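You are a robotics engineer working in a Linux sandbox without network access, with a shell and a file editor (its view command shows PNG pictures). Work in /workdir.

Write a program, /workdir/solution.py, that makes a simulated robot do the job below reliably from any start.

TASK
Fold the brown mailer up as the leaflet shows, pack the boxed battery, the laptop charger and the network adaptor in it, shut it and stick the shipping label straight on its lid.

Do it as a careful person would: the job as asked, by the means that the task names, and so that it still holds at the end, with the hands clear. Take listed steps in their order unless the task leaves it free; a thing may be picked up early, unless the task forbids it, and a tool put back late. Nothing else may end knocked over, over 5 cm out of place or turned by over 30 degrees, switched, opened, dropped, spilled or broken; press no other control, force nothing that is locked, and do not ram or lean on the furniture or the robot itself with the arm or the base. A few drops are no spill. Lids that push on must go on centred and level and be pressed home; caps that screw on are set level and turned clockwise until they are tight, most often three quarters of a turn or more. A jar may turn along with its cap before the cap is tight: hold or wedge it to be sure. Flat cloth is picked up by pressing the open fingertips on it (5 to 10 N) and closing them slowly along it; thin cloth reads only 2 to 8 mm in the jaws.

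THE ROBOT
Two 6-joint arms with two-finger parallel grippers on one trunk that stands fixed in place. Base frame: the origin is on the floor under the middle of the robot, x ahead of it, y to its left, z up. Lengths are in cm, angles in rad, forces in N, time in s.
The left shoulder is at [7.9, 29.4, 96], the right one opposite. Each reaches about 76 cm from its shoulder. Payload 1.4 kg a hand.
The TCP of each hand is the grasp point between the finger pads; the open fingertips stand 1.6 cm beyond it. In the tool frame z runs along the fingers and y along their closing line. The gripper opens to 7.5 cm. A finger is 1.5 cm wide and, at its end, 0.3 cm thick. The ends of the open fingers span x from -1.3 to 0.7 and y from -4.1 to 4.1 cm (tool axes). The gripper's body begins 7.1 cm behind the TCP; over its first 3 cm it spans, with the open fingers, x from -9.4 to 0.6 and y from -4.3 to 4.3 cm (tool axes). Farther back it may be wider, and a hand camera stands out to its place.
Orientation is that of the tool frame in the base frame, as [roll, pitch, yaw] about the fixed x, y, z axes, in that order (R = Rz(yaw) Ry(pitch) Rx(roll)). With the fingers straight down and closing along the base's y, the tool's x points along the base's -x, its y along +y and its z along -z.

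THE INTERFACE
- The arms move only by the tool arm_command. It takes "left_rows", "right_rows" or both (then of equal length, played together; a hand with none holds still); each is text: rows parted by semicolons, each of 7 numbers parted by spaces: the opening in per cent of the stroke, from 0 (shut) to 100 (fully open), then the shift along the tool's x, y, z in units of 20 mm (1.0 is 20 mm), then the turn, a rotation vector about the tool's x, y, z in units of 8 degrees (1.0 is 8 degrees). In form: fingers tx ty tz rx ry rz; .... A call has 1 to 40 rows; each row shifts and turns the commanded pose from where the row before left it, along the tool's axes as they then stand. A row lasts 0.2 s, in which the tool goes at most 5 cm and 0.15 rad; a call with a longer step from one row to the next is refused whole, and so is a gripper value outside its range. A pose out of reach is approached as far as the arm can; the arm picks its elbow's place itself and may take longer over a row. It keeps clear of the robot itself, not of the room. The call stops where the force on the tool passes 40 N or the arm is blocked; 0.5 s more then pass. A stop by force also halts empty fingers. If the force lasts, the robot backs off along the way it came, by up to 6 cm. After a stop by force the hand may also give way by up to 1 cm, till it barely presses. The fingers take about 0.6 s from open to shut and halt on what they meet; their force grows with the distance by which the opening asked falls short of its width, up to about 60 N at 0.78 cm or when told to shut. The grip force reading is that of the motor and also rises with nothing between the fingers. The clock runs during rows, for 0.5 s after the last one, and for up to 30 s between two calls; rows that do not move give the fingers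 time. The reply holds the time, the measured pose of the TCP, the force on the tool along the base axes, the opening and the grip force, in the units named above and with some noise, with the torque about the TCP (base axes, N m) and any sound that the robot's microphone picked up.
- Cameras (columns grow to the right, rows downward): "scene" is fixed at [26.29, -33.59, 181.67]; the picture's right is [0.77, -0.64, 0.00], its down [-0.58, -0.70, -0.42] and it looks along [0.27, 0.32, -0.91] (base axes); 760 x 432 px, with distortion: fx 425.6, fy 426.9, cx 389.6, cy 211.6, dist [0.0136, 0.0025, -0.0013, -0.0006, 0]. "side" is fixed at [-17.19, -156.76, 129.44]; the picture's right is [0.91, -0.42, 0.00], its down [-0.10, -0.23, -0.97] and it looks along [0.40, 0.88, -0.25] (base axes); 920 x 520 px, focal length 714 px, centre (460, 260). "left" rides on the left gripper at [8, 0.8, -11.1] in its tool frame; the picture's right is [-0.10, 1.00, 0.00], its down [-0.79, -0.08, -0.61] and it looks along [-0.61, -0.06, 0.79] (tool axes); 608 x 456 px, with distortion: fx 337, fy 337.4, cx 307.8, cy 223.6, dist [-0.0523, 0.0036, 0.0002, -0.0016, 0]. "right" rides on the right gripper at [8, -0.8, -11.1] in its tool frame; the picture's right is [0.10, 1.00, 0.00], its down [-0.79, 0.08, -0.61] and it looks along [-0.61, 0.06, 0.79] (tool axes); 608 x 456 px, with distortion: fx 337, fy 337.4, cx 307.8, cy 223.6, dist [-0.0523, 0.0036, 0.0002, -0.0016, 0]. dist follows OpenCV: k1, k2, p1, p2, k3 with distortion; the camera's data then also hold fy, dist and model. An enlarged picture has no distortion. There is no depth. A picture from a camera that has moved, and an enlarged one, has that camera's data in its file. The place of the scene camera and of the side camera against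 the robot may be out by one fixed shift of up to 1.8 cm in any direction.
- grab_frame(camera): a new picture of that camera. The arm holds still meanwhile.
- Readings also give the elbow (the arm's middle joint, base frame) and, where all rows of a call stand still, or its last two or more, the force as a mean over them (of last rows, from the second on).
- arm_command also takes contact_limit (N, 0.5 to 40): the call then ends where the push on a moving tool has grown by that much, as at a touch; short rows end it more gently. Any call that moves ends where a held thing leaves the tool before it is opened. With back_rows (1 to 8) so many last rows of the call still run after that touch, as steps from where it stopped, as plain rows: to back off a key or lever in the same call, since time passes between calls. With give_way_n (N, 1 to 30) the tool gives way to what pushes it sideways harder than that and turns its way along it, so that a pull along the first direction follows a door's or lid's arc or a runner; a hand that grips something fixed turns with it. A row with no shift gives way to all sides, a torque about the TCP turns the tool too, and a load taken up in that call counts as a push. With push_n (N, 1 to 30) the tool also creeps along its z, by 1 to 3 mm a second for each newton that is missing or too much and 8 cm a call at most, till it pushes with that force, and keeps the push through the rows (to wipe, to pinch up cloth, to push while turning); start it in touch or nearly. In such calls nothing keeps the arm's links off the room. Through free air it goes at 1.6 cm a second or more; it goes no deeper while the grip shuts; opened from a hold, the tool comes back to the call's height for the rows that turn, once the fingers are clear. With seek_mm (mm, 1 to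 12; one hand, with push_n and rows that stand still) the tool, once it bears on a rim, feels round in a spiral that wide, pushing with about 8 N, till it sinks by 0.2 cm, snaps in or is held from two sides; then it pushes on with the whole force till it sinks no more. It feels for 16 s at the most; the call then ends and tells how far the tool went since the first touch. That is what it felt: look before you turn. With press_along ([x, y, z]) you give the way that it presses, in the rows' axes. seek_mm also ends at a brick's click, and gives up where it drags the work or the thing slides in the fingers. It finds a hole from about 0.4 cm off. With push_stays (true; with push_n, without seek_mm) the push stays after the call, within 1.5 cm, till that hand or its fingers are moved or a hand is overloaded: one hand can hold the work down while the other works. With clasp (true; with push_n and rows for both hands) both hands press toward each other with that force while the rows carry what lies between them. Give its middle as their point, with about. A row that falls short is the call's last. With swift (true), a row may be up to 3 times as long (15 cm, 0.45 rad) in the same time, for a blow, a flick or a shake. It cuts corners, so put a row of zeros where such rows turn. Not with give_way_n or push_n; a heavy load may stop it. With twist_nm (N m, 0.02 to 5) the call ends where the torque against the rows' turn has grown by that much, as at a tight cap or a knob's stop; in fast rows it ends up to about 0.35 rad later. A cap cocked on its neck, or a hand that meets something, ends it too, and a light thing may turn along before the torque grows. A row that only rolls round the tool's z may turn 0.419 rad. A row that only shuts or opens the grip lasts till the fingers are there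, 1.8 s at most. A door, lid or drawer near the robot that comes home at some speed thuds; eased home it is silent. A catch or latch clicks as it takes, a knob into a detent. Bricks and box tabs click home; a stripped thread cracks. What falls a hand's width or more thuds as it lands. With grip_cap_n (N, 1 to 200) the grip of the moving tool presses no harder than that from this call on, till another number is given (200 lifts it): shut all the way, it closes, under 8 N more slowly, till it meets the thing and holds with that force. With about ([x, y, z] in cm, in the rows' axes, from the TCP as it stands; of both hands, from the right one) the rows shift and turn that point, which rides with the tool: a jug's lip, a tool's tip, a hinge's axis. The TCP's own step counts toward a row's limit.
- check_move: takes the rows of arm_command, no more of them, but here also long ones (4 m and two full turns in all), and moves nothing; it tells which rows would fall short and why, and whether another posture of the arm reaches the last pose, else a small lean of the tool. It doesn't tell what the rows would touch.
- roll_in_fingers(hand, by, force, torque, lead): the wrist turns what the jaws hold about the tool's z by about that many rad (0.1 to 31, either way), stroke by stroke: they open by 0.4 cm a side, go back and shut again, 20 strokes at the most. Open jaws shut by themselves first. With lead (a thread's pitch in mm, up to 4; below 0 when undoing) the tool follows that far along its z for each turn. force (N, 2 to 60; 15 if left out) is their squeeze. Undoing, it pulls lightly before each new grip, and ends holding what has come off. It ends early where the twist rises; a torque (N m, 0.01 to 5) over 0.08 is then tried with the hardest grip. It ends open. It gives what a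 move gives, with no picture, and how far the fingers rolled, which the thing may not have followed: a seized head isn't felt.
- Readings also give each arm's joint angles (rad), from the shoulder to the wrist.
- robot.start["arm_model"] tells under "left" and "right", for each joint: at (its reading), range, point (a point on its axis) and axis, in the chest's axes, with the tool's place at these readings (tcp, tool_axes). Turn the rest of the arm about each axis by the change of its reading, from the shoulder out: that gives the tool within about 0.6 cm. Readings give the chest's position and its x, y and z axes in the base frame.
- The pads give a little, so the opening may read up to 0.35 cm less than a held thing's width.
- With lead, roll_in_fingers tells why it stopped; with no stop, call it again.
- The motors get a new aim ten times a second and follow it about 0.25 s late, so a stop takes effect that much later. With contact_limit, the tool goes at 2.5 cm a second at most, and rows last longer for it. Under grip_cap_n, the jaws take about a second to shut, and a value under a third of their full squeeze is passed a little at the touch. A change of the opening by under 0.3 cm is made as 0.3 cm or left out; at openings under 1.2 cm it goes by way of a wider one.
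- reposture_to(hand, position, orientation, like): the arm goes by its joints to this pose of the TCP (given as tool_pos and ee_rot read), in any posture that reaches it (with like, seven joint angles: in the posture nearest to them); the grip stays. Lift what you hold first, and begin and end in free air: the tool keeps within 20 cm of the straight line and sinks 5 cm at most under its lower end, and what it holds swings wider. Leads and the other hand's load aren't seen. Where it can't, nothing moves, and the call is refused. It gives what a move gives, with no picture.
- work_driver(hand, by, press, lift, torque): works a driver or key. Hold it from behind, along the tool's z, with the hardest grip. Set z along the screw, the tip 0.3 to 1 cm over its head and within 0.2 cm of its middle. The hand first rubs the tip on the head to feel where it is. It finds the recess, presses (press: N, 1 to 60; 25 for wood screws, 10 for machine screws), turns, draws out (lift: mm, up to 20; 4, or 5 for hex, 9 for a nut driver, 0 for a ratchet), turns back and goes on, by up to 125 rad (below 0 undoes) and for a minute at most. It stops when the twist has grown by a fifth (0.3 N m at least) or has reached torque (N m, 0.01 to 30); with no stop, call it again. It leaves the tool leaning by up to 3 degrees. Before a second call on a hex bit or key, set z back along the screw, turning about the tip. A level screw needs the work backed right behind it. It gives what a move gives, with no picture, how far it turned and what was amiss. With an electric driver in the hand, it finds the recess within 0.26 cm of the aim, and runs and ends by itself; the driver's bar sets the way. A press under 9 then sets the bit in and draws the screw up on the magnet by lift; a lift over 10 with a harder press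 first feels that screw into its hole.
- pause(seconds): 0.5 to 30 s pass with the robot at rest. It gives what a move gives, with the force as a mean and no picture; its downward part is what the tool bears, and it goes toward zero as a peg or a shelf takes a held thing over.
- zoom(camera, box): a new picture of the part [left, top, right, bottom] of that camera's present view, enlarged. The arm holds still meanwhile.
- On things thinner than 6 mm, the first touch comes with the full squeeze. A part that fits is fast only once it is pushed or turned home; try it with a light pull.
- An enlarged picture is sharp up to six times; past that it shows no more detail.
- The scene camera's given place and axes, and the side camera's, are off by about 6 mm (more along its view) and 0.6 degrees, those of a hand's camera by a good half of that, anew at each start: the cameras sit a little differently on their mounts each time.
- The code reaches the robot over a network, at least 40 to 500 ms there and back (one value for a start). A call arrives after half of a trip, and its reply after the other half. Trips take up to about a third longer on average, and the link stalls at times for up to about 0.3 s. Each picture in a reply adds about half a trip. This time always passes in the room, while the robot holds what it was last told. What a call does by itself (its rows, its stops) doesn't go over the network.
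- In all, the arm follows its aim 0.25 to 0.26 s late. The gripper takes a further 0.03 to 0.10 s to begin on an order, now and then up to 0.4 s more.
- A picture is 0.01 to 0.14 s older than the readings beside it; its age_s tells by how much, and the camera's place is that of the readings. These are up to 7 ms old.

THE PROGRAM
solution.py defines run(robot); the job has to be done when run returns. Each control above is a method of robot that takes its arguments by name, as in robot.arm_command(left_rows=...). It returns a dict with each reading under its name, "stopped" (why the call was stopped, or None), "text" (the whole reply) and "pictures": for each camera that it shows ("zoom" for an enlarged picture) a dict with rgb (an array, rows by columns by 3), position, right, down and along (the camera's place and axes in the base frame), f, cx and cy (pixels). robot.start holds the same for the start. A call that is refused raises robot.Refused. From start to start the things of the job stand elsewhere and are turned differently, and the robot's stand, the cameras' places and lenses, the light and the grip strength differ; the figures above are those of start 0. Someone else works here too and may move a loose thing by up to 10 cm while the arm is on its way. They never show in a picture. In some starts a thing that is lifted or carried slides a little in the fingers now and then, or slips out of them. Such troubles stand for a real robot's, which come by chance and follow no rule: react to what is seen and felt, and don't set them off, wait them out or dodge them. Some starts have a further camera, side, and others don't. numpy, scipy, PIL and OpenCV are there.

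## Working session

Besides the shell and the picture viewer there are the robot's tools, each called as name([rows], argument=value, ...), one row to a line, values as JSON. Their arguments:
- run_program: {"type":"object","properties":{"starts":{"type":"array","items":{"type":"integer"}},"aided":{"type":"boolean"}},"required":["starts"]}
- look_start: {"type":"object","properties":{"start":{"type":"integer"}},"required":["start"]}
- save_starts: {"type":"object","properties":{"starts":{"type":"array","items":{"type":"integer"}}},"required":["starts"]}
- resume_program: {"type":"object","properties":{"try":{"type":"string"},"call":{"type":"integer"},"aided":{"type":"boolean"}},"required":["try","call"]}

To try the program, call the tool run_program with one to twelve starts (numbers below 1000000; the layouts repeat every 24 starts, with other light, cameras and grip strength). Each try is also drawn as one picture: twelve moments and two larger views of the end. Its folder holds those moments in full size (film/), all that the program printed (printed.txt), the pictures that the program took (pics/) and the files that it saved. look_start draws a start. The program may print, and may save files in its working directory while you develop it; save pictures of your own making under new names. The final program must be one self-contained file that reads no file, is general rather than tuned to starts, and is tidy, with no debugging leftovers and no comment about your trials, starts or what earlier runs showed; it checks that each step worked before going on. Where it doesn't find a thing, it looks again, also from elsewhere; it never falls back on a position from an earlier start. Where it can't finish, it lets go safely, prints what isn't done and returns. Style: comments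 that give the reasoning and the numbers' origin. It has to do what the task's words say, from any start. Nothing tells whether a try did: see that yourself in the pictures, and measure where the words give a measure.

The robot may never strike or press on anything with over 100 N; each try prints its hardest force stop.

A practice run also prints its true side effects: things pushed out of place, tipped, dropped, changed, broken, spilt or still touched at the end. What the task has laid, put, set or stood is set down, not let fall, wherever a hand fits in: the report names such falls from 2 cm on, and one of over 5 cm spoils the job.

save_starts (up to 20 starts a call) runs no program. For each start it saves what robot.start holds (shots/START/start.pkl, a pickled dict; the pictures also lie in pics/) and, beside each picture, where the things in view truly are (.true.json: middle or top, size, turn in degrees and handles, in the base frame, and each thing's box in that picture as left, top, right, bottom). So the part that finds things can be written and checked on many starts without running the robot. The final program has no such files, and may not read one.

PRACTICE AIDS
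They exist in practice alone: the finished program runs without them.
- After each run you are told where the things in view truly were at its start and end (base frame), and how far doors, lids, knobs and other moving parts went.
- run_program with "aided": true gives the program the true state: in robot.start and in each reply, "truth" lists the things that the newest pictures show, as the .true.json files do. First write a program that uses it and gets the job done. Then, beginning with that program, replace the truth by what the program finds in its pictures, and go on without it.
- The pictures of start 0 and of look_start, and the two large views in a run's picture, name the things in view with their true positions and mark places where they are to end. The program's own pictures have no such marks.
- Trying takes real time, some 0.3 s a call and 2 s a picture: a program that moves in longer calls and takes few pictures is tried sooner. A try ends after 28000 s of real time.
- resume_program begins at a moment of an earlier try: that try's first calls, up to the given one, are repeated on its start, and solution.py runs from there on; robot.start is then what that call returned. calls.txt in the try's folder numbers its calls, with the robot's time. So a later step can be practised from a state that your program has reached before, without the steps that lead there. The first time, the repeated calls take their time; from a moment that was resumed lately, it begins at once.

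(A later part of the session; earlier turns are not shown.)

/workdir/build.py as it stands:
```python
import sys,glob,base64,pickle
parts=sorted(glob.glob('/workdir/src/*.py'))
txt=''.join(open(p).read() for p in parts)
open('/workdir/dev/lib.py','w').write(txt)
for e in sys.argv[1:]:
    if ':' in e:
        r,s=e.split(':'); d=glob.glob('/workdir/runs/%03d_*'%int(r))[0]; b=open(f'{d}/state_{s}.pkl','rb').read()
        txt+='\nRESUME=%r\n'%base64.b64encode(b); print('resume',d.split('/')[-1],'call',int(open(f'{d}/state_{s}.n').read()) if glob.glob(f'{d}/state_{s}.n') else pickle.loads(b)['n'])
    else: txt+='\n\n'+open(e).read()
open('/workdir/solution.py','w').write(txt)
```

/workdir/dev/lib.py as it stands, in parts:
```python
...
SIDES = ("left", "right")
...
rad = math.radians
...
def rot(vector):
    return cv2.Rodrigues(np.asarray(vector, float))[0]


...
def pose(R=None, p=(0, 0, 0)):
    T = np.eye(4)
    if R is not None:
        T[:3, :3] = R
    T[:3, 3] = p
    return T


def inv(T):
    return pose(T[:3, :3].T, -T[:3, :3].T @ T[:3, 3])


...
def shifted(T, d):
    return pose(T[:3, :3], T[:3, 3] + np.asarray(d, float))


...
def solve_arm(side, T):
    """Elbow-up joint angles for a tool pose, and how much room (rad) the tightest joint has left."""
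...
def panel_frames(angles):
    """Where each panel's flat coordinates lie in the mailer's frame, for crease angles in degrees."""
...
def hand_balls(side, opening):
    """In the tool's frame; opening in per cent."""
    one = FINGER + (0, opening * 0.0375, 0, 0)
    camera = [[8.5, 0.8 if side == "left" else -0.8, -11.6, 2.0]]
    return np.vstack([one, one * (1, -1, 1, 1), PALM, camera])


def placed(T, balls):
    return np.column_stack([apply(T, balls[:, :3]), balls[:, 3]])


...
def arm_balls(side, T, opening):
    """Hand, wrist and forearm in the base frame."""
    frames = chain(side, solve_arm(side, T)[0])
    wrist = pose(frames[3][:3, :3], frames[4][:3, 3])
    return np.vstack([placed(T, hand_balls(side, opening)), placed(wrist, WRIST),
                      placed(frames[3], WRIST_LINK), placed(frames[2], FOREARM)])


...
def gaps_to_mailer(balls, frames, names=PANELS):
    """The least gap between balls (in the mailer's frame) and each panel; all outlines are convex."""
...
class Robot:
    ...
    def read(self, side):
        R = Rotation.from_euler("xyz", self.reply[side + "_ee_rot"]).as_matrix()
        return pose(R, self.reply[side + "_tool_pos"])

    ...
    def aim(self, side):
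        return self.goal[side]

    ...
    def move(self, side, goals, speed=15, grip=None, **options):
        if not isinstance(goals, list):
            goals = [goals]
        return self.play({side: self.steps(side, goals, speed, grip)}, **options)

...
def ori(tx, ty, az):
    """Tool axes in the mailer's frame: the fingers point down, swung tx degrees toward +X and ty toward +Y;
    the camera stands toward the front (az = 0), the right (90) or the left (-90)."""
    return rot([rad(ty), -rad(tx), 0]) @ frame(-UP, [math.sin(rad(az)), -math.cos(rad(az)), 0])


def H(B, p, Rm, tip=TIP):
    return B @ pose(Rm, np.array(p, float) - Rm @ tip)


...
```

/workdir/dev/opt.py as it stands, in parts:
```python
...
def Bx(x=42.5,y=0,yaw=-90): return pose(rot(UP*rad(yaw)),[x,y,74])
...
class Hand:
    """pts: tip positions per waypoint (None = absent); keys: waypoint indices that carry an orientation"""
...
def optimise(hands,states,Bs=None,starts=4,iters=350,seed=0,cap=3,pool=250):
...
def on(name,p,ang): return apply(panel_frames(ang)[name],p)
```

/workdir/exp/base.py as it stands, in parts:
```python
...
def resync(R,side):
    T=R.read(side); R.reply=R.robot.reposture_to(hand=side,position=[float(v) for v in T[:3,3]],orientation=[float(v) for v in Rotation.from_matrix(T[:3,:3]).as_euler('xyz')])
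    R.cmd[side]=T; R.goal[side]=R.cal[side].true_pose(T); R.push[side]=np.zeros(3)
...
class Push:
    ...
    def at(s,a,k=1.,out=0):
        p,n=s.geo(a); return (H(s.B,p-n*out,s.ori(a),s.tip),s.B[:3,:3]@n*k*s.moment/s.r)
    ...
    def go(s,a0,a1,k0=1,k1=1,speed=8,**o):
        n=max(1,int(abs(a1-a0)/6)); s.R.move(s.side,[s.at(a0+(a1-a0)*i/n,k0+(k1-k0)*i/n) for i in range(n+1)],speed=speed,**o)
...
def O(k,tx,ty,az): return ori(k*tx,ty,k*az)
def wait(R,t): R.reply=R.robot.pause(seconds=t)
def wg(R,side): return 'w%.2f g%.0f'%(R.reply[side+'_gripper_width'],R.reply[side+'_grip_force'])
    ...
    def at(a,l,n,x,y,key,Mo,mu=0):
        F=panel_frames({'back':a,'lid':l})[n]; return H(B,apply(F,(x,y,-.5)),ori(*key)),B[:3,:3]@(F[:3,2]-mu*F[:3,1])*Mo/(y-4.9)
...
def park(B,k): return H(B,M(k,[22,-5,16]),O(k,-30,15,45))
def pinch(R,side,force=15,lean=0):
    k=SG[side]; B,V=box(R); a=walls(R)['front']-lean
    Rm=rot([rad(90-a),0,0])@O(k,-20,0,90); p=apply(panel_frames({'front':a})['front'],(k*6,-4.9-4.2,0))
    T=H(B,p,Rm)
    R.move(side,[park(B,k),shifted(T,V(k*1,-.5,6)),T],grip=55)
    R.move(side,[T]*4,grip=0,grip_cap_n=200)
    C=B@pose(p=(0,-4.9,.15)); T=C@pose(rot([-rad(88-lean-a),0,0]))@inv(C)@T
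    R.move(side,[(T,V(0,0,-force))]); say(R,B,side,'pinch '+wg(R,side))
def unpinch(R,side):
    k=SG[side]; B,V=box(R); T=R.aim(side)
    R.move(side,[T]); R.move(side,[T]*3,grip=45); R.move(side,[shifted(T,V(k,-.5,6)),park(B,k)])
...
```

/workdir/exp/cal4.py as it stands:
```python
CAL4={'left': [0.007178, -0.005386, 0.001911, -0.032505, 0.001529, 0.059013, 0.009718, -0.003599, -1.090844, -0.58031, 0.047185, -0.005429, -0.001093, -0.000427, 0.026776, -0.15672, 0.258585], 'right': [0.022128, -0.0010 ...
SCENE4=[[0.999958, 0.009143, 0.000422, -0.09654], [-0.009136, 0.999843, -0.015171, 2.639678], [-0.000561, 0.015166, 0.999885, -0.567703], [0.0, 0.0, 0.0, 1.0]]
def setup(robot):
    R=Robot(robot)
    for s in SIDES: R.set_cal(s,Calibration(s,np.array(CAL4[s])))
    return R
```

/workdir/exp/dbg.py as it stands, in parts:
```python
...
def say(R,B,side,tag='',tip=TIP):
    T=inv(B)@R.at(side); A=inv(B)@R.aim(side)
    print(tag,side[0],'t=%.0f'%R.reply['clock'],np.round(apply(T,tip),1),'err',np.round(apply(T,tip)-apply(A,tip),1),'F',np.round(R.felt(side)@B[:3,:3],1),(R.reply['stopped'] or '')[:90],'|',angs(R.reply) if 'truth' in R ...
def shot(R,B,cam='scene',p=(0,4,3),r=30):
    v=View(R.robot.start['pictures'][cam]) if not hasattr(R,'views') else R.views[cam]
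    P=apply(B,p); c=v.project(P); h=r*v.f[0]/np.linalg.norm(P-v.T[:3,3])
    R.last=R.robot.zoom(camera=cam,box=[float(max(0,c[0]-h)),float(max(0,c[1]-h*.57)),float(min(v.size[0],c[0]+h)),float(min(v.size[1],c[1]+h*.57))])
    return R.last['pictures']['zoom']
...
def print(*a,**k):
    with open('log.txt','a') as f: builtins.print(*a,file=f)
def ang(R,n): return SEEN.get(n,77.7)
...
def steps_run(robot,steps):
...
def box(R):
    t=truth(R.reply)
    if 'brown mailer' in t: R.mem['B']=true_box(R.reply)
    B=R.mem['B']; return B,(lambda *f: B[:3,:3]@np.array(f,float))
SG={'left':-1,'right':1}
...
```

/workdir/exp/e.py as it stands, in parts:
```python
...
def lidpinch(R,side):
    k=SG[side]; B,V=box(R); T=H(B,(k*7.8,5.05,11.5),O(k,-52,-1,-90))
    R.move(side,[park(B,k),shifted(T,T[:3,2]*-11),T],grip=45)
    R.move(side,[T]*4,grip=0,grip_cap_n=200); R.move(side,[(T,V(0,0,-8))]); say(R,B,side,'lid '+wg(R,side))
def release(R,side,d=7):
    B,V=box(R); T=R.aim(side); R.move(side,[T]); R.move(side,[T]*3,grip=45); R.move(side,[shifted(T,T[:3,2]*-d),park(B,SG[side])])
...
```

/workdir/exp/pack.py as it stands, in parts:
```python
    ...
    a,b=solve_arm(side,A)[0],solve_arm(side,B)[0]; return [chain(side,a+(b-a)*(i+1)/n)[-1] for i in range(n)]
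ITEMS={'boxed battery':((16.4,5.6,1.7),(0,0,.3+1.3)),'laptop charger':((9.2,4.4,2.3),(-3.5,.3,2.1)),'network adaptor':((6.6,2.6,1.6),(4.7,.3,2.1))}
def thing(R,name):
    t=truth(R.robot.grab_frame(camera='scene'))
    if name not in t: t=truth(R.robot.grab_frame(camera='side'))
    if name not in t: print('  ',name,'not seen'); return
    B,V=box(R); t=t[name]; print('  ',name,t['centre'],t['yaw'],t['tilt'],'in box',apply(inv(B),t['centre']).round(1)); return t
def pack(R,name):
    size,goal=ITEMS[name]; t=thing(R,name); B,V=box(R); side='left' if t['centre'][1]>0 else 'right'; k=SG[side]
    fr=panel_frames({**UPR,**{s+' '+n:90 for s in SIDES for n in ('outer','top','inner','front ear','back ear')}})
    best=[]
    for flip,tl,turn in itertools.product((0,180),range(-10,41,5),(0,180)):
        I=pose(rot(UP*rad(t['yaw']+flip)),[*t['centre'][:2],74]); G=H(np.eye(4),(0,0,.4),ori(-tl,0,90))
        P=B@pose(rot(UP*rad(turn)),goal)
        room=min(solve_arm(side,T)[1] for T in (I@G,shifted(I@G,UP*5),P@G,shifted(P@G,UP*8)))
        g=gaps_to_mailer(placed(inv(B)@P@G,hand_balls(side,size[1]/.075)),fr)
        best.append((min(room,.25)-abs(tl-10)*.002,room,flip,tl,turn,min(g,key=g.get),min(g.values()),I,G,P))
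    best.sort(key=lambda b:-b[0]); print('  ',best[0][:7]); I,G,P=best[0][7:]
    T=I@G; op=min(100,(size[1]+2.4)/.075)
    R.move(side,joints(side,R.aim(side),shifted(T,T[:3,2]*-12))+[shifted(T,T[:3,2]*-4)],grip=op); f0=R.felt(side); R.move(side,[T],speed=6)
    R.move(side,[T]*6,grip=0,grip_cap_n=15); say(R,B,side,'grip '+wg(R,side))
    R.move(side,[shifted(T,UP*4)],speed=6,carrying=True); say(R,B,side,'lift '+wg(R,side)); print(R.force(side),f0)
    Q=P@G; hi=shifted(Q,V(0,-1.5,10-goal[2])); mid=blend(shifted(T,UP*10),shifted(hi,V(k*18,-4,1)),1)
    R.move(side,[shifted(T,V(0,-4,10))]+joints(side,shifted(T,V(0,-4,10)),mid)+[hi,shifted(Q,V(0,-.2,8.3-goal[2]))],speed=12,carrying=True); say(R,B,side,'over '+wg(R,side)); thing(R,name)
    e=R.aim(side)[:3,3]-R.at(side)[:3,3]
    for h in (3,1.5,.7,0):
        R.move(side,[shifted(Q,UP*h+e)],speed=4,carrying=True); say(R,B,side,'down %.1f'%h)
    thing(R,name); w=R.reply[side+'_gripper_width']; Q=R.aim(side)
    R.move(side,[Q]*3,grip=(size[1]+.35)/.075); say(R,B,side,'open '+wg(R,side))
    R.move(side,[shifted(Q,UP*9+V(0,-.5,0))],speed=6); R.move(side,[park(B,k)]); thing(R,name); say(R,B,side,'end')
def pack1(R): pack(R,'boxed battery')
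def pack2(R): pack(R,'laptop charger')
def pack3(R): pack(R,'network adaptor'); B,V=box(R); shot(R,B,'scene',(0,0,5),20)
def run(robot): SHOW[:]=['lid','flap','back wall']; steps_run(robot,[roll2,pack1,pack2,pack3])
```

View /workdir/runs/060_start4/film.png

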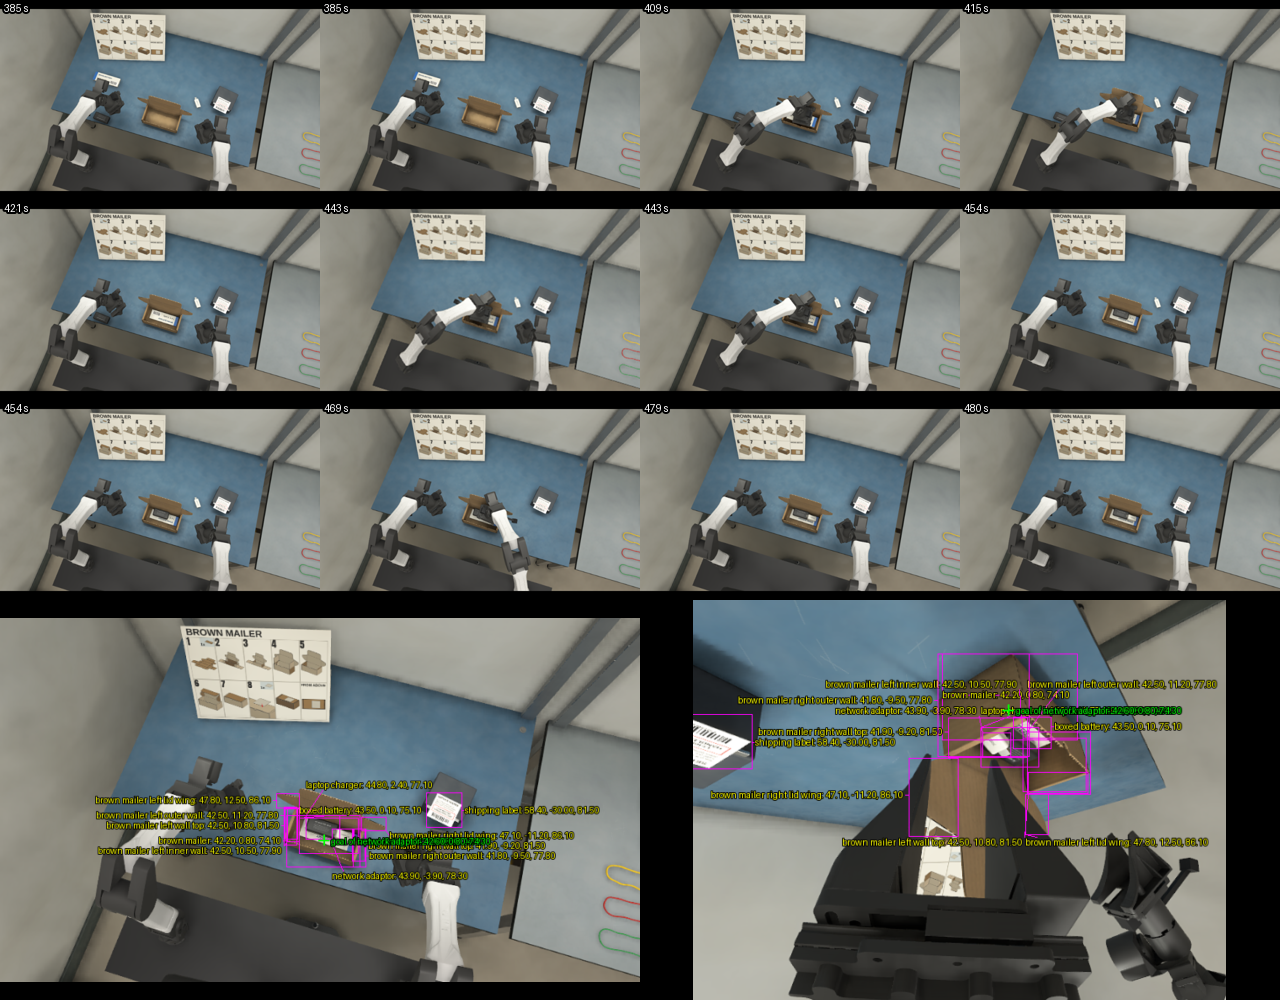

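```bash
cd /workdir; cat > /tmp/p1.py <<'E'
from opt import *
UPR={'front':89,'back':89,**{s+' '+n:90 for s in SIDES for n in ('outer','top','inner','front ear','back ear')}}
fr=panel_frames(UPR); B=Bx(42,1,-91)
for side,X,tl,w in (('left',0,20,5.6),('left',-3.5,10,4.4),('right',4.7,20,2.6)):
  k=-1 if side=='left' else 1
  for ty in (0,5,10,15):
    o=''
    for z in (10,8,6.5,5,3.5,2):
        T=H(B,(X,.3+(7.45-z)*np.tan(rad(ty))-.3,z),rot([rad(ty),0,0])@ori(-k*tl,0,k*90)); b=placed(inv(B),arm_balls(side,T,w/.075)); n=len(hand_balls(side,0))
        g=gaps_to_mailer(b[n:],fr); h=gaps_to_mailer(b[:n],fr); o+=' | %.1f %.1f,%.1f,%.1f r%.2f'%(min(g.values()),h['front'],min(h['back'],h['lid']),h['flap'],solve_arm(side,T)[1])
    print(side,tl,ty,o)
E
dev/py /tmp/p1.py
```

```text
left 20 0  | 2.9 3.1,-0.1,-0.1 r0.67 | 1.0 1.8,-0.1,-0.1 r0.73 | -0.4 1.6,-0.2,0.5 r0.78 | -1.7 1.3,-0.2,0.7 r0.83 | -3.2 0.8,-0.2,1.4 r0.87 | -3.2 0.2,-0.2,1.8 r0.92
left 20 5  | 3.9 2.7,0.7,0.7 r0.80 | 1.9 1.8,0.5,0.7 r0.86 | 0.4 1.5,0.4,0.9 r0.91 | -1.0 1.1,0.2,1.4 r0.95 | -2.2 0.6,0.0,1.8 r0.99 | -2.4 0.1,-0.1,2.7 r1.04
left 20 10  | 4.8 2.4,1.6,1.6 r0.93 | 2.9 1.6,1.2,1.5 r0.99 | 1.5 1.4,0.9,1.5 r1.03 | 0.3 0.9,0.6,2.0 r1.07 | -0.7 0.4,0.3,2.3 r1.12 | -1.1 -0.3,0.0,3.0 r1.14
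left 20 15  | 6.0 2.1,2.5,2.5 r1.05 | 4.1 1.5,1.9,2.2 r1.11 | 2.8 1.3,1.5,2.2 r1.15 | 1.6 0.7,1.0,2.4 r1.15 | 0.7 0.1,0.6,2.9 r1.14 | 0.2 -0.4,0.2,3.3 r1.14
left 10 0  | 2.5 3.5,0.5,0.5 r0.53 | 0.5 2.4,0.5,0.6 r0.60 | -0.9 2.2,0.4,0.6 r0.65 | -2.4 1.9,0.4,1.1 r0.69 | -3.1 1.4,0.4,1.9 r0.74 | -3.1 0.8,0.4,1.9 r0.78
left 10 5  | 3.2 3.2,1.3,1.3 r0.67 | 1.2 2.4,1.1,1.3 r0.73 | -0.3 2.1,1.0,1.4 r0.78 | -1.6 1.8,0.8,1.6 r0.82 | -2.4 1.2,0.7,2.4 r0.86 | -2.6 0.7,0.5,2.7 r0.90
left 10 10  | 4.2 2.9,2.2,2.2 r0.80 | 2.3 2.2,1.8,2.1 r0.86 | 0.9 2.0,1.5,2.2 r0.90 | -0.3 1.6,1.2,2.2 r0.94 | -1.0 1.0,0.9,2.7 r0.98 | -1.3 0.4,0.7,3.4 r1.02
left 10 15  | 5.4 2.7,3.1,3.1 r0.92 | 3.6 2.1,2.5,2.8 r0.98 | 2.3 1.9,2.1,2.8 r1.02 | 1.2 1.3,1.7,2.9 r1.06 | 0.4 0.7,1.2,3.1 r1.10 | -0.0 0.2,0.8,3.8 r1.13
right 20 0  | 2.9 4.1,1.4,0.6 r0.71 | 1.0 3.3,0.6,0.6 r0.77 | -0.4 3.1,0.6,0.6 r0.82 | -1.8 2.7,0.5,0.7 r0.87 | -3.1 2.1,0.5,1.4 r0.92 | -3.1 1.6,0.5,1.8 r0.96
right 20 5  | 3.8 3.9,2.2,1.6 r0.84 | 1.8 3.2,1.4,1.4 r0.90 | 0.4 3.0,1.3,1.4 r0.95 | -1.1 2.5,1.1,1.4 r0.99 | -2.2 2.0,1.0,1.8 r1.04 | -2.5 1.4,0.8,2.7 r1.08
right 20 10  | 4.8 3.6,3.0,2.7 r0.96 | 2.9 3.1,2.3,2.3 r1.02 | 1.5 2.9,2.0,2.2 r1.07 | 0.2 2.3,1.7,2.2 r1.11 | -0.8 1.7,1.4,2.3 r1.13 | -1.2 1.2,1.1,3.0 r1.13
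right 20 15  | 6.0 3.4,3.9,3.7 r1.08 | 4.1 3.0,3.2,3.1 r1.14 | 2.8 2.6,2.7,2.9 r1.14 | 1.6 2.0,2.3,2.9 r1.14 | 0.7 1.5,1.9,2.9 r1.13 | 0.1 1.1,1.4,3.3 r1.13
```

```bash
cd /workdir; python3 - <<'E'
s=open('exp/pack.py').read()
s=s.replace("G=H(np.eye(4),(0,0,.4),ori(-tl,0,90))","G=H(np.eye(4),(0,0,.55),ori(-tl,0,90))")
s=s.replace("(0,0,.3+1.3)","(0,0,.6)")
s=s.replace("for h in (3,1.5,.7,0):","for h in (3,2,1.4,.7,0):")
s=s.replace("""def pack1(R): pack(R,'boxed battery')""","""def leanlid(R,side,l):
    B,V=box(R); C=B@pose(p=(0,5.03,7.45)); T=H(B,(SG[side]*7.8,5.05,11.5),O(SG[side],-52,-1,-90)); a0=R.mem.get('lean',0)
    R.move(side,[(C@pose(rot([rad(a),0,0]))@inv(C)@T,V(0,0,-8)) for a in np.linspace(a0,l,5)[1:]],speed=6); R.mem['lean']=l; say(R,B,side,'lean')
def pack1(R): lidpinch(R,'right'); leanlid(R,'right',-25); pack(R,'boxed battery')""")
s=s.replace("""def pack3(R): pack(R,'network adaptor');""","""def pack3(R): leanlid(R,'right',0); release(R,'right',11); lidpinch(R,'left'); leanlid(R,'left',-25); pack(R,'network adaptor'); leanlid(R,'left',0);""")
s=s.replace("Q=P@G; hi","B,V=box(R); Q=P@G; hi")
open('exp/pack.py','w').write(s)
E
python3 build.py exp/dbg.py exp/cal4.py exp/base.py exp/e.py exp/pack.py 54:roll2
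```

```text
resume 054_start4 call 160
```

resume_program(try="054_start4", call=160, aided=true)

```text
start 4: the program ran to its end; ended at 517 s after 67 calls; force stops 0; side effects: sp box lid is still touched; sp box left dust is still touched; picture: runs/061_start4/film.png
truly, at the start (base frame, cm): brown mailer middle [45.3, 2.2, 74.1], turned -81.0 degrees; boxed battery middle [56.8, 41.1, 74.8], turned -91.0 degrees; brown mailer inside top [45.7, 2.2, 74.3], turned -81.0 degrees; laptop charger middle [33.1, 35.3, 75.1], turned 85.0 degrees; network adaptor middle [58.2, -16.3, 74.8], turned 33.0 degrees; shipping label middle [58.4, -30.0, 81.5], turned -102.0 degrees; brown mailer left front ear middle [35.1, 12.9, 74.1], turned to -0.0 degrees (shut 90.0, open 0.0); brown mailer left inner wall middle [42.0, 23.8, 74.1], turned to 0.0 degrees (shut 90.0, open 0.0); brown mailer left wall top middle [42.6, 19.9, 74.1], turned to 0.0 degrees (shut 90.0, open 0.0); brown mailer left outer wall middle [43.2, 16.0, 74.1], turned to -0.0 degrees (shut 90.0, open 0.0); brown mailer left back ear middle [51.7, 15.4, 74.1], turned to 0.0 degrees (shut 90.0, open 0.0); brown mailer front wall middle [36.8, 0.9, 74.1], turned to -0.0 degrees (shut 90.0, open 0.0); brown mailer left lid wing middle [60.1, 16.4, 74.1], turned to 0.0 degrees (shut 90.0, open 0.0); brown mailer back wall middle [53.7, 3.4, 74.1], turned to -0.0 degrees (shut 90.0, open 0.0); brown mailer right inner wall middle [48.5, -19.5, 74.1], turned to 0.0 degrees (shut 90.0, open 0.0); brown mailer right front ear middle [38.8, -11.1, 74.1], turned to -0.0 degrees (shut 90.0, open 0.0)
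truly, at the end (base frame, cm): brown mailer middle [41.6, 1.3, 74.2], turned -95.0 degrees; boxed battery middle [42.4, 0.2, 75.2], turned 85.0 degrees; brown mailer inside top [42.0, 1.3, 74.3], turned -95.0 degrees; laptop charger middle [42.1, 4.6, 77.1], turned -95.0 degrees; network adaptor middle [40.8, -2.9, 77.7], turned 88.0 degrees; shipping label middle [58.4, -30.0, 81.5], turned -102.0 degrees; brown mailer left lid wing middle [47.8, 12.7, 86.1], turned to -1.2 degrees (shut 90.0, open 0.0); brown mailer left wall top middle [42.4, 11.3, 81.5], turned to 87.3 degrees (shut 90.0, open 0.0); brown mailer lid middle [46.8, 0.9, 86.2], turned to -1.1 degrees (shut 90.0, open 0.0); brown mailer left back ear middle [45.2, 11.1, 77.7], turned to 89.4 degrees (shut 90.0, open 0.0); brown mailer left inner wall middle [42.4, 10.9, 77.9], turned to 92.1 degrees (shut 90.0, open 0.0); brown mailer left outer wall middle [42.5, 11.6, 77.8], turned to 89.6 degrees (shut 90.0, open 0.0); brown mailer tuck flap middle [47.1, 0.9, 94.2], turned to -1.0 degrees (shut 90.0, open 0.0); brown mailer left front ear middle [39.7, 11.5, 77.7], turned to 89.4 degrees (shut 90.0, open 0.0); brown mailer back wall middle [46.6, 0.9, 77.8], turned to 89.1 degrees (shut 90.0, open 0.0); brown mailer front wall middle [36.7, 1.7, 77.8], turned to 89.5 degrees (shut 90.0, open 0.0)
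truly, parts that move: brown mailer left front ear turns from 90 (shut) to 0 (open) degrees: -0 at the start, -0 to 89.4 on the way, 89.4 at the end; brown mailer left inner wall turns from 90 (shut) to 0 (open) degrees: 0 at the start, 0 to 92.1 on the way, 92.1 at the end; brown mailer left wall top turns from 90 (shut) to 0 (open) degrees: 0 at the start, 0 to 87.4 on the way, 87.3 at the end; brown mailer left outer wall turns from 90 (shut) to 0 (open) degrees: -0 at the start, -0 to 89.6 on the way, 89.6 at the end; brown mailer left back ear turns from 90 (shut) to 0 (open) degrees: 0 at the start, 0 to 89.4 on the way, 89.4 at the end; brown mailer front wall turns from 90 (shut) to 0 (open) degrees: -0 at the start, -0 to 91 on the way, 89.5 at the end; brown mailer left lid wing turns from 90 (shut) to 0 (open) degrees: 0 at the start, -1.6 to 0 on the way, -1.2 at the end; brown mailer back wall turns from 90 (shut) to 0 (open) degrees: -0 at the start, -0 to 89.6 on the way, 89.1 at the end
```

```bash
cd /workdir; dev/log 200
```

```text
== pack1
lid w0.24 g52 r t=394 [8.1 5.1 11.1] err [0.3 0. -0.4] F [-1. 0.4 -7.7] | 41.9 1.0 74.2 -91.0 0 | bw=89
lean r t=396 [8.1 8. 10.6] err [0.3 1.2 -0.5] F [0.8 -4.1 -5.8] | 42.1 1.0 75.3 -91.0 14 | bw=89 l=-6
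 boxed battery [56.8, 41.1, 74.8] -91.0 0 in box [-40.4 14. 0.8]
 (0.23, np.float64(0.2897648068408558), 0, 20, 180, 'lid', np.float64(-0.25642602524662605))
!! tight left 0.02 [0.1 1.12 0.51 1.46 -0.35 -1.45]
grip w5.61 g11 l t=408 [-40.3 14.1 0.7] err [0.1 0.1 0.2] F [0.1 -0. -0.5] | 41.9 1.1 75.5 -92.0 16 | bw=89 l=-5
lift w5.61 g11 l t=410 [-40.2 13.7 3.6] err [0.2 -0.3 -0.9] F [0.3 -0.1 2.3] | 41.9 1.1 75.5 -92.0 16 | bw=89 l=-5
[-13.5 -2.1 -1.7] [-0.23 0.32 -2.98]
over w5.61 g11 l t=420 [0.1 -0.4 8.7] err [0. -0.4 -0.1] F [-0. 0.2 0.3] | 41.8 1.1 75.1 -92.0 12 | bw=88 l=-9
 boxed battery [41.5, 0.5, 83.3] 89.0 0 in box [0.6 -0.3 9.3]
down 3.0 l t=422 [0.2 -1.5 5.9] err [0.1 -2.1 1.6] F [1.2 3.6 -7.7] | 41.7 1.0 74.3 -92.0 1 | bw=84 l=-17
down 2.0 l t=423 [0.7 -0.5 4.7] err [0.7 -1.1 1.4] F [0.4 2.5 -6.1] | 41.7 1.1 74.5 -92.0 4 | bw=86 l=-16
down 1.4 l t=424 [0.6 0. 3.6] err [0.6 -0.6 0.9] F [0.1 1.5 -3.7] | 41.8 1.1 74.4 -92.0 3 | bw=86 l=-17
down 0.7 l t=425 [0.4 0.7 2.3] err [0.4 0.1 0.3] F [-0.3 0.2 -0.7] | 41.7 1.1 74.5 -92.0 4 | bw=86 l=-17
down 0.0 l t=425 [0.4 0.7 2.2] err [0.3 0.1 0.9] F [0.4 0.7 -3.4] | 41.7 1.1 74.5 -92.0 4 | bw=86 l=-16
 boxed battery [42.6, 0.1, 76.8] 88.0 3 in box [1. 0.9 2.8]
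open w5.97 g0 l t=427 [0.4 0.7 2.2] err [0.4 0.1 0.9] F [0.4 0.7 -3.5] | 41.8 1.1 74.5 -92.0 4 | bw=85 l=-15
 boxed battery [42.7, 0.0, 75.7] 88.0 8 in box [1. 0.9 1.7]
end l t=431 [-22.1 -4.6 15.8] err [-0.1 0.4 -0.2] F [-0.1 -0.6 1.7] | 41.8 1.0 74.8 -92.0 8 | bw=88 l=-14
== pack2
 laptop charger [33.1, 35.3, 75.1] 85.0 0 in box [-34. -9.9 1.1]
 (0.25, np.float64(0.5055390117956116), 180, 10, 180, 'lid', np.float64(0.073611711654201))
grip w4.38 g14 l t=443 [-34.2 -10. 0.7] err [-0.2 -0.1 0.2] F [0.5 0.5 -1.8] | 41.7 1.0 74.9 -92.0 9 | bw=88 l=-13
lift w4.38 g14 l t=444 [-34.1 -10.1 4.2] err [-0.1 -0.2 -0.4] F [0.3 -0.1 3.2] | 41.7 1.0 74.9 -92.0 9 | bw=88 l=-13
[-1.2 0.5 -3.] [-0.04 -0.1 -1.74]
over w4.38 g14 l t=454 [-3.6 -0.4 8.3] err [-0.1 -0.6 -0.6] F [0. 0.4 1.8] | 41.7 1.1 74.9 -92.0 9 | bw=88 l~-12
 laptop charger [41.5, 4.6, 82.8] -93.0 2 in box [-3.5 -0.3 8.8]
down 3.0 l t=456 [-3.4 0.4 5.7] err [-0. -0.5 -0.5] F [-0. 0.4 1.4] | 41.7 1.1 74.9 -92.0 9 | bw=88 l~-12
down 2.0 l t=457 [-3.3 0.7 4.9] err [0.1 -0.2 -0.4] F [-0.1 0.2 1.1] | 41.7 1.1 74.9 -92.0 9 | bw=88 l~-12
down 1.4 l t=458 [-3.4 0.7 4.2] err [0. -0.2 -0.4] F [-0. 0.3 1.2] | 41.7 1.1 75.0 -92.0 9 | bw=88 l~-12
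down 0.7 l t=458 [-3.3 0.6 3.7] err [0.1 -0.3 -0.3] F [-0.1 0.3 0.7] | 41.7 1.1 74.9 -92.0 9 | bw=88 l~-12
down 0.0 l t=459 [-3.3 0.6 3.4] err [0.1 -0.3 0.2] F [0.1 0.7 -1.2] | 41.7 1.1 74.8 -92.0 8 | bw=87 l~-12
 laptop charger [42.5, 4.3, 78.0] -93.0 1 in box [-3.2 0.7 4.]
open w4.80 g0 l t=461 [-3.3 0.7 3.2] err [0.1 -0.2 -0.] F [0. 0.2 -0.] | 41.7 1.1 74.9 -92.0 8 | bw=87 l~-12
 laptop charger [42.5, 4.4, 77.8] -93.0 8 in box [-3.3 0.7 3.8]
end l t=465 [-22. -4.9 15.8] err [0. 0.1 -0.2] F [-0.2 -0.4 1.5] | 41.7 1.1 74.9 -92.0 8 | bw=88 l=-12
== pack3
lean r t=468 [8.2 5. 11.1] err [0.4 -0.1 -0.4] F [-1.9 0.8 -7.9] | 41.7 1.1 74.2 -93.0 0 | bw=90
lid w0.24 g53 l t=486 [-7.8 5.1 11.4] err [0. 0.1 -0.1] F [-0. -0. -7.3] | 41.8 1.2 74.2 -94.0 0 | bw=90
!! tight left 0.04 [-0.1 1.21 0.86 1.5 0.92 -1.6]
lean l t=488 [-7.7 8.1 11.] err [0.1 1.3 -0.1] F [0.1 -0.4 -7.5] | 41.9 1.2 75.3 -94.0 14 | bw=89 l=-6
 network adaptor [58.2, -16.3, 74.8] 33.0 0 in box [16.3 17.5 0.8]
 (0.23, np.float64(0.6258637331167795), 180, 20, 0, 'lid', np.float64(0.19786306096388895))
grip w2.55 g15 r t=497 [16.4 17.4 0.4] err [0.1 -0.1 -0.1] F [-0.1 0.1 0.3] | 41.9 1.2 75.3 -94.0 14 | bw=89 l=-6
lift w2.55 g16 r t=498 [16.5 17.1 3.6] err [0.2 -0.3 -1.] F [0.2 -0.5 2.5] | 41.9 1.2 75.3 -94.0 14 | bw=89 l=-6
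[0.2 0.9 -1.9] [0.3 0.07 -0.25]
over w2.55 g16 r t=503 [4.8 -0.3 8.7] err [0.1 -0.4 -0.2] F [0. 0.5 0.2] | 41.9 1.2 75.3 -94.0 14 | bw~75 l=-6
 network adaptor [41.2, -3.1, 83.4] 86.0 1 in box [4.3 -0.4 9.4]
down 3.0 r t=505 [4.6 0.4 5.7] err [-0. -0.3 -0.1] F [0.1 0.3 0.3] | 41.9 1.2 75.3 -94.0 14 | bw=89 l=-6
down 2.0 r t=506 [4.4 0.6 5.1] err [-0.2 -0.1 0.3] F [-0.1 0.3 -1.] | 41.9 1.2 75.3 -94.0 14 | bw=88 l=-6
down 1.4 r t=507 [4.2 0.8 4.9] err [-0.4 0.2 0.7] F [-0.4 0.4 -2.5] | 41.9 1.2 75.2 -94.0 12 | bw=87 l=-6
down 0.7 r t=508 [3.8 1.2 4.7] err [-0.7 0.5 1.2] F [-0.5 0.4 -3.8] | 41.8 1.2 75.1 -94.0 11 | bw=87 l=-7
down 0.0 r t=509 [3.9 1.3 4.5] err [-0.7 0.7 1.7] F [-1.2 0.7 -5.9] | 41.8 1.2 75.0 -94.0 10 | bw=86 l=-8
 network adaptor [42.9, -2.3, 79.2] 86.0 3 in box [3.4 1.3 5.2]
open w2.97 g0 r t=510 [4.2 1. 3.3] err [-0.4 0.3 0.5] F [-0.3 0.3 -1.9] | 41.8 1.2 75.1 -94.0 11 | bw=87 l=-8
 network adaptor [41.7, -3.0, 78.7] 85.0 20 in box [4.2 0.2 4.7]
end r t=514 [22.2 -4.9 15.9] err [0.2 0.1 -0.1] F [-0.4 0. 0.4] | 41.8 1.2 75.1 -94.0 11 | bw=87 l=-8
lean l t=517 [-7.8 5. 11.4] err [-0. -0.1 -0.1] F [0.6 0.9 -7.9] | 41.6 1.3 74.2 -95.0 0 | bw=89
```

```bash
cd /workdir; cat > /tmp/p2.py <<'E'
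from opt import *
UPR={'front':89,'back':89,**{s+' '+n:90 for s in SIDES for n in ('outer','top','inner','front ear','back ear')}}
st=[{**UPR,'lid':l} for l in (8,-20,-45,-70)]
for X in (4,7):
  pts=[on('lid',(X,20.2,.55),a) for a in st]
  optimise([Hand('right',pts,keys=(0,3),skip=(),zone=1.5),Hand('left',[(-6,-4.9,4.3)]*4,init=[20,0,-90],lo=(19,-1,-91),hi=(21,1,-89),skip=('front',))],st,[Bx(42),Bx(43.5)],starts=2,iters=200,pool=100)
E
dev/py /tmp/p2.py
```

```text
-0.9  r [[-51, 33, 135], [-49, 27, 135]] l [[19, 1, -91]] l:flap@0=-0.5 r:lid@0=1.8 r:flap@0=1.9 l:hands@0=2.1
-0.9  r [[-49, 56, 70], [-42, 56, 70]] l [[19, 1, -91]] l:flap@0=-0.5 l:hands@2=1.2 r:right wing@3=2.8 l:left inner@0=2.8
-0.8  r [[-46, 54, 63], [-46, 50, 63]] l [[19, 1, -91]] l:flap@0=-0.5 r:flap@0=2.3 l:left inner@0=2.8 l:left top@0=2.8
-0.8  r [[-45, 36, 129], [-45, 33, 129]] l [[19, 1, -91]] l:flap@0=-0.5 r:lid@0=2.2 r:flap@0=2.5 l:left inner@0=2.8
```

```bash
cd /workdir; python3 - <<'E'
s=open('exp/pack.py').read()
s=s[:s.index('def pack1')]
s=s.replace("(0,0,.6)","(0,0,1.3)").replace("(-3.5,.3,2.1)","(-2.6,.2,2.1)").replace("(4.7,.3,2.1)","(5.3,.2,2.1)").replace("(0,0,.55)","(0,0,.7)")
s=s.replace("range(-10,41,5),(0,180))","range(-10,41,5),(90,270) if 'adap' in name else (0,180))").replace("abs(tl-10)","abs(tl-(20 if 'adap' in name else 10))")
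s=s.replace("for h in (3,2,1.4,.7,0):","for h in (2,.7,0):")
s+="""
def bend(R):
    pinch(R,'left',lean=0); B,V=box(R); P=Push(R,'right',B,'lid','lid',(7,20.2,.55),{0:(-46,52,63)},-24,rest=UPR); T=P.at(15,0)[0]
    R.move('right',[shifted(T,V(5,-5,2)),T],grip=0); P.go(15,0,0,0); P.go(0,-30,0,1); say(R,B,'right',-30); P.go(-30,-62,1,1.2); wait(R,3); say(R,B,'right',-62)
    P.go(-62,-5,1,0,12); R.move('right',[shifted(R.aim('right'),V(5,-6,2)),park(B,1)]); say(R,B,'right','off'); unpinch(R,'left')
def pack1(R): pack(R,'boxed battery')
def pack2(R): pack(R,'laptop charger')
def pack3(R): pack(R,'network adaptor'); B,V=box(R); shot(R,B,'scene',(0,0,5),20)
def run(robot): SHOW[:]=['lid','flap','back wall']; steps_run(robot,[roll2,bend,pack1,pack2,pack3])
"""
open('exp/pack.py','w').write(s)
E
python3 build.py exp/dbg.py exp/cal4.py exp/base.py exp/e.py exp/pack.py 54:roll2
```

```text
resume 054_start4 call 160
```

resume_program(try="054_start4", call=160, aided=true)

```text
start 4: the program ran to its end; ended at 509 s after 61 calls; force stops 0; side effects: none; picture: runs/062_start4/film.png
truly, at the start (base frame, cm): brown mailer middle [45.3, 2.2, 74.1], turned -81.0 degrees; boxed battery middle [56.8, 41.1, 74.8], turned -91.0 degrees; brown mailer inside top [45.7, 2.2, 74.3], turned -81.0 degrees; laptop charger middle [33.1, 35.3, 75.1], turned 85.0 degrees; network adaptor middle [58.2, -16.3, 74.8], turned 33.0 degrees; shipping label middle [58.4, -30.0, 81.5], turned -102.0 degrees; brown mailer left front ear middle [35.1, 12.9, 74.1], turned to -0.0 degrees (shut 90.0, open 0.0); brown mailer left inner wall middle [42.0, 23.8, 74.1], turned to 0.0 degrees (shut 90.0, open 0.0); brown mailer left wall top middle [42.6, 19.9, 74.1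], turned to 0.0 degrees (shut 90.0, open 0.0); brown mailer left outer wall middle [43.2, 16.0, 74.1], turned to -0.0 degrees (shut 90.0, open 0.0); brown mailer left back ear middle [51.7, 15.4, 74.1], turned to 0.0 degrees (shut 90.0, open 0.0); brown mailer front wall middle [36.8, 0.9, 74.1], turned to -0.0 degrees (shut 90.0, open 0.0); brown mailer left lid wing middle [60.1, 16.4, 74.1], turned to 0.0 degrees (shut 90.0, open 0.0); brown mailer back wall middle [53.7, 3.4, 74.1], turned to -0.0 degrees (shut 90.0, open 0.0); brown mailer right inner wall middle [48.5, -19.5, 74.1], turned to 0.0 degrees (shut 90.0, open 0.0); brown mailer right front ear middle [38.8, -11.1, 74.1], turned to -0.0 degrees (shut 90.0, open 0.0)
truly, at the end (base frame, cm): brown mailer middle [45.8, -6.4, 78.9], turned -92.0 degrees; boxed battery middle [47.3, -6.8, 77.2], turned 88.0 degrees; brown mailer inside top [46.1, -6.4, 78.5], turned -92.0 degrees; laptop charger middle [33.3, 35.3, 75.1], turned 84.0 degrees; network adaptor middle [58.4, -16.3, 74.8], turned 34.0 degrees; shipping label middle [58.4, -30.0, 81.5], turned -102.0 degrees; brown mailer right front ear middle [48.2, -16.5, 82.4], turned to 89.4 degrees (shut 90.0, open 0.0); brown mailer right outer wall middle [49.1, -16.9, 79.8], turned to 89.6 degrees (shut 90.0, open 0.0); brown mailer right inner wall middle [49.1, -16.2, 79.8], turned to 85.6 degrees (shut 90.0, open 0.0); brown mailer right wall top middle [52.6, -16.6, 80.6], turned to 93.8 degrees (shut 90.0, open 0.0); brown mailer right back ear middle [49.5, -16.5, 77.1], turned to 89.4 degrees (shut 90.0, open 0.0); brown mailer left front ear middle [48.9, 3.5, 82.4], turned to 89.4 degrees (shut 90.0, open 0.0); brown mailer front wall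 middle [48.2, -6.5, 84.5], turned to 89.5 degrees (shut 90.0, open 0.0); brown mailer left outer wall middle [49.7, 3.8, 79.8], turned to 89.6 degrees (shut 90.0, open 0.0); brown mailer left inner wall middle [49.8, 3.1, 79.8], turned to 92.8 degrees (shut 90.0, open 0.0); brown mailer right lid wing middle [58.3, -18.7, 75.9], turned to 0.7 degrees (shut 90.0, open 0.0)
truly, parts that move: brown mailer left front ear turns from 90 (shut) to 0 (open) degrees: -0 at the start, -0 to 90 on the way, 89.4 at the end; brown mailer left inner wall turns from 90 (shut) to 0 (open) degrees: 0 at the start, 0 to 92.8 on the way, 92.8 at the end; brown mailer left wall top turns from 90 (shut) to 0 (open) degrees: 0 at the start, 0 to 87.4 on the way, 86.8 at the end; brown mailer left outer wall turns from 90 (shut) to 0 (open) degrees: -0 at the start, -0 to 90.3 on the way, 89.6 at the end; brown mailer left back ear turns from 90 (shut) to 0 (open) degrees: 0 at the start, 0 to 90 on the way, 89.4 at the end; brown mailer front wall turns from 90 (shut) to 0 (open) degrees: -0 at the start, -0 to 89.5 on the way, 89.5 at the end; brown mailer left lid wing turns from 90 (shut) to 0 (open) degrees: 0 at the start, 0 to 0 on the way, -0 at the end; brown mailer back wall turns from 90 (shut) to 0 (open) degrees: -0 at the start, -0 to 91.1 on the way, 91 at the end
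```

```bash
cd /workdir; dev/log 200
```

```text
== bend
pinch w0.24 g50 l t=392 [-6.2 -5.1 4.3] err [-0.2 -0.1 -0.1] F [0.3 0.1 -15.] | 42.0 1.0 74.2 -92.0 1 | bw=89
-30 r t=398 [7.1 8.3 14.1] err [0.1 -0.4 -0.5] F [-1.3 4.5 -2.3] | 42.0 1.0 74.1 -92.0 0 | bw~84 l=-18
-62 r t=403 [7.2 11.4 10.9] err [0.2 -0.5 -0.7] F [-1.5 3.8 -4.] | 42.0 1.0 74.1 -92.0 0 | bw~85 l=-59
off r t=408 [21.9 -5. 16.] err [-0.1 -0. 0.] F [-0. 0.1 0.1] | 42.0 0.9 74.2 -92.0 1 | bw=89 l=-32
== pack1
 boxed battery [56.8, 41.1, 74.8] -91.0 0 in box [-40.7 13.4 0.8]
 (0.23, np.float64(0.2832487357403758), 0, 20, 180, 'lid', np.float64(-0.24159147977493511))
!! tight left 0.01 [0.1 1.13 0.5 1.47 -0.35 -1.45]
grip w5.61 g10 l t=426 [-40.7 13.4 0.9] err [-0. -0. 0.2] F [0.2 0. -0.5] | 42.0 0.9 74.1 -92.0 0 | bw=89 l=-31
lift w5.61 g10 l t=428 [-40.6 13. 3.6] err [0.1 -0.4 -1.1] F [0.4 -0.1 2.8] | 42.0 0.9 74.1 -92.0 0 | bw=89 l=-31
[-10.1 -1.2 -1.7] [-0.39 0.09 -2.67]
over w5.61 g10 l t=438 [-0.1 -1. 8.3] err [-0.1 -0.8 -0.7] F [-0.2 0.4 2.] | 42.0 0.9 74.1 -92.0 0 | bw=89 l=-31
 boxed battery [41.0, 0.7, 82.7] 87.0 1 in box [0.2 -1. 8.7]
down 2.0 l t=440 [-0.1 0.1 4.3] err [-0.2 -0.7 -0.4] F [0.1 0.4 0.8] | 42.0 0.9 74.1 -92.0 0 | bw=89 l=-31
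down 0.7 l t=441 [-0. 0.2 3.2] err [-0.1 -0.5 -0.2] F [0.2 0.4 0.3] | 42.0 0.9 74.1 -92.0 0 | bw=89 l=-31
down 0.0 l t=442 [-0.1 0.2 2.5] err [-0.2 -0.6 -0.2] F [0.2 0.4 0.3] | 42.0 0.9 74.3 -92.0 2 | bw=89 l=-31
 boxed battery [42.2, 0.5, 76.9] 88.0 1 in box [0.4 0.2 2.9]
open w5.88 g0 l t=443 [-0.1 0.2 2.5] err [-0.2 -0.5 -0.2] F [0.3 0.4 0.1] | 42.0 0.9 74.3 -92.0 2 | bw=88 l=-31
 boxed battery [42.2, 0.5, 75.1] 88.0 0 in box [0.4 0.2 1.1]
end l t=448 [-22. -4.8 16.] err [-0. 0.2 -0.] F [0.4 0. 0.2] | 42.0 0.9 74.1 -92.0 0 | bw~89 l~-31
== pack2
 laptop charger [33.1, 35.3, 75.1] 85.0 0 in box [-34.1 -10.1 1.1]
 (0.25, np.float64(0.4829602770953556), 180, 10, 180, 'lid', np.float64(0.17621434213543363))
grip w4.38 g14 l t=459 [-34.1 -10.3 0.7] err [-0. -0.2 -0.] F [0.3 0.4 -0.4] | 42.0 0.9 74.1 -92.0 0 | bw~89 l~-31
lift w4.38 g14 l t=460 [-34.1 -10.3 4.2] err [-0.1 -0.2 -0.5] F [0.2 -0.2 4.] | 42.0 0.9 74.1 -92.0 0 | bw~89 l~-31
[-1.9 -0.3 -3.5] [0.1 -0.14 -1.38]
over w2.13 g0 l t=463 [-34.2 -13.3 9.6] err [0. 0. 0.] F [0. 0. 0.] stopped in row 4 (left hand): the held thing left the tool; the commanded pose is now the | 42.0 0.9 74.1 -92.0 0 | bw~89 l=-31
 laptop charger [33.3, 35.3, 75.1] 84.0 0 in box [-34.1 -9.9 1.1]
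down 2.0 l t=473 [-5.1 -0.2 6.3] err [-2.5 -0.4 1.5] F [3.8 0.9 -6.6] | 43.4 -5.6 74.1 -95.0 0 | bw=89 l=-31
down 0.7 l t=474 [-5.1 -0.1 6.3] err [-2.5 -0.3 2.8] F [4. 1.7 -11.5] | 43.4 -5.6 74.1 -95.0 0 | bw=89 l=-31
down 0.0 l t=475 [-5.1 -0.1 6.2] err [-2.5 -0.3 3.4] F [4.1 2.2 -14.1] | 43.4 -5.6 74.1 -95.0 0 | bw=89 l=-31
 laptop charger [33.3, 35.3, 75.1] 84.0 0 in box [-39.9 -13.6 1.1]
open w4.71 g0 l t=477 [-5.1 2.3 6.4] err [-2.5 2.1 3.6] F [4.5 -0.1 -12.4] | 43.4 -5.7 74.1 -95.0 0 | bw=89 l=-31
 laptop charger [33.3, 35.3, 75.1] 84.0 0 in box [-42.1 -9.3 1.1]
end l t=481 [-22.1 -4.9 15.8] err [-0.1 0.1 -0.2] F [0. -0.3 1.2] | 42.6 -6.8 74.1 -90.0 0 | bw=89 l=-31
== pack3
 network adaptor [58.2, -16.3, 74.8] 33.0 0 in box [9.5 15.6 0.8]
 (0.25, np.float64(0.6196076375480191), 180, 20, 270, 'lid', np.float64(-1.17))
grip w0.00 g5 r t=491 [9.3 15.9 2.2] err [-0.2 0.3 1.5] F [-0.5 1.9 -4.7] | 45.5 -6.3 78.9 -93.0 76 | bw=89 l=-14
lift w0.00 g4 r t=493 [9.5 15.4 4.1] err [-0. -0.2 -0.6] F [0.4 -0.2 1.5] | 45.1 -6.3 78.7 -93.0 71 | bw=89 l=-23
[16.4 3.7 -1.9] [-0.55 0.8 -0.44]
over w0.00 g5 r t=498 [6. -2.6 8.9] err [0.1 -0.4 -0.1] F [0.1 0.5 -0.3] | 45.1 -6.3 78.7 -93.0 71 | bw=89 l~-23
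 network adaptor [58.4, -16.2, 74.8] 34.0 0 in box [9.2 13.8 0.8]
down 2.0 r t=500 [5.4 -1.8 7.1] err [-0.4 -0.2 2.3] F [-1.8 4.2 -12.3] | 45.7 -6.3 78.9 -93.0 77 | bw=91 l~-23
down 0.7 r t=501 [5.4 -1.7 6.8] err [-0.4 -0.1 3.3] F [-2.8 6. -17.9] | 45.7 -6.3 78.9 -93.0 78 | bw=91 l~-23
down 0.0 r t=502 [5.4 -1.7 6.7] err [-0.5 -0. 3.9] F [-3.5 7.1 -21.3] | 45.8 -6.3 78.9 -93.0 79 | bw=91 l~-23
 network adaptor [58.4, -16.2, 74.8] 34.0 0 in box [9.2 13.1 0.8]
open w2.88 g0 r t=504 [4. -1.5 6.8] err [-1.9 0.1 3.9] F [-2.1 6.9 -19.8] | 45.9 -6.3 78.9 -93.0 80 | bw=91 l~-23
 network adaptor [58.4, -16.3, 74.8] 34.0 0 in box [9.5 12.9 0.8]
end r t=508 [22.1 -5. 15.9] err [0.1 0. -0.1] F [0. -0.3 0.4] | 45.8 -6.4 78.9 -92.0 76 | bw~15 l~-23
```

```bash
cd /workdir; python3 - <<'E'
s=open('exp/pack.py').read()
s=s.replace("(0,0,1.3)","(0,0,.8)").replace("-62","-48")
s=s.replace("fr=panel_frames({**UPR,","fr=panel_frames({**UPR,'lid':ang(R,'lid'),")
s=s.replace("g=gaps_to_mailer(placed(inv(B)@P@G,hand_balls(side,size[1]/.075)),fr)","g=gaps_to_mailer(placed(inv(B),arm_balls(side,P@G,size[1]/.075)),fr); g2=min(gaps_to_mailer(placed(inv(B),arm_balls(side,I@G,(size[1]+2)/.075)),fr).values())")
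s=s.replace("min(room,.25)-abs","min(room,.25,g2/5)-abs").replace("min(g.values()),I,G,P","(round(min(g.values()),1),round(g2,1)),I,G,P")
s=s.replace("R.move(side,[shifted(T,V(0,-4,10))]+","st=R.move(side,[shifted(T,V(0,-4,10))]+").replace("say(R,B,side,'over '+wg(R,side)); thing(R,name)","say(R,B,side,'over '+wg(R,side))\n    if st: resync(R,side); return pack(R,name)")
s=s.replace("grip_cap_n=15","grip_cap_n=20")
open('exp/pack.py','w').write(s)
E
python3 build.py exp/dbg.py exp/cal4.py exp/base.py exp/e.py exp/pack.py 54:roll2
```

```text
resume 054_start4 call 160
```

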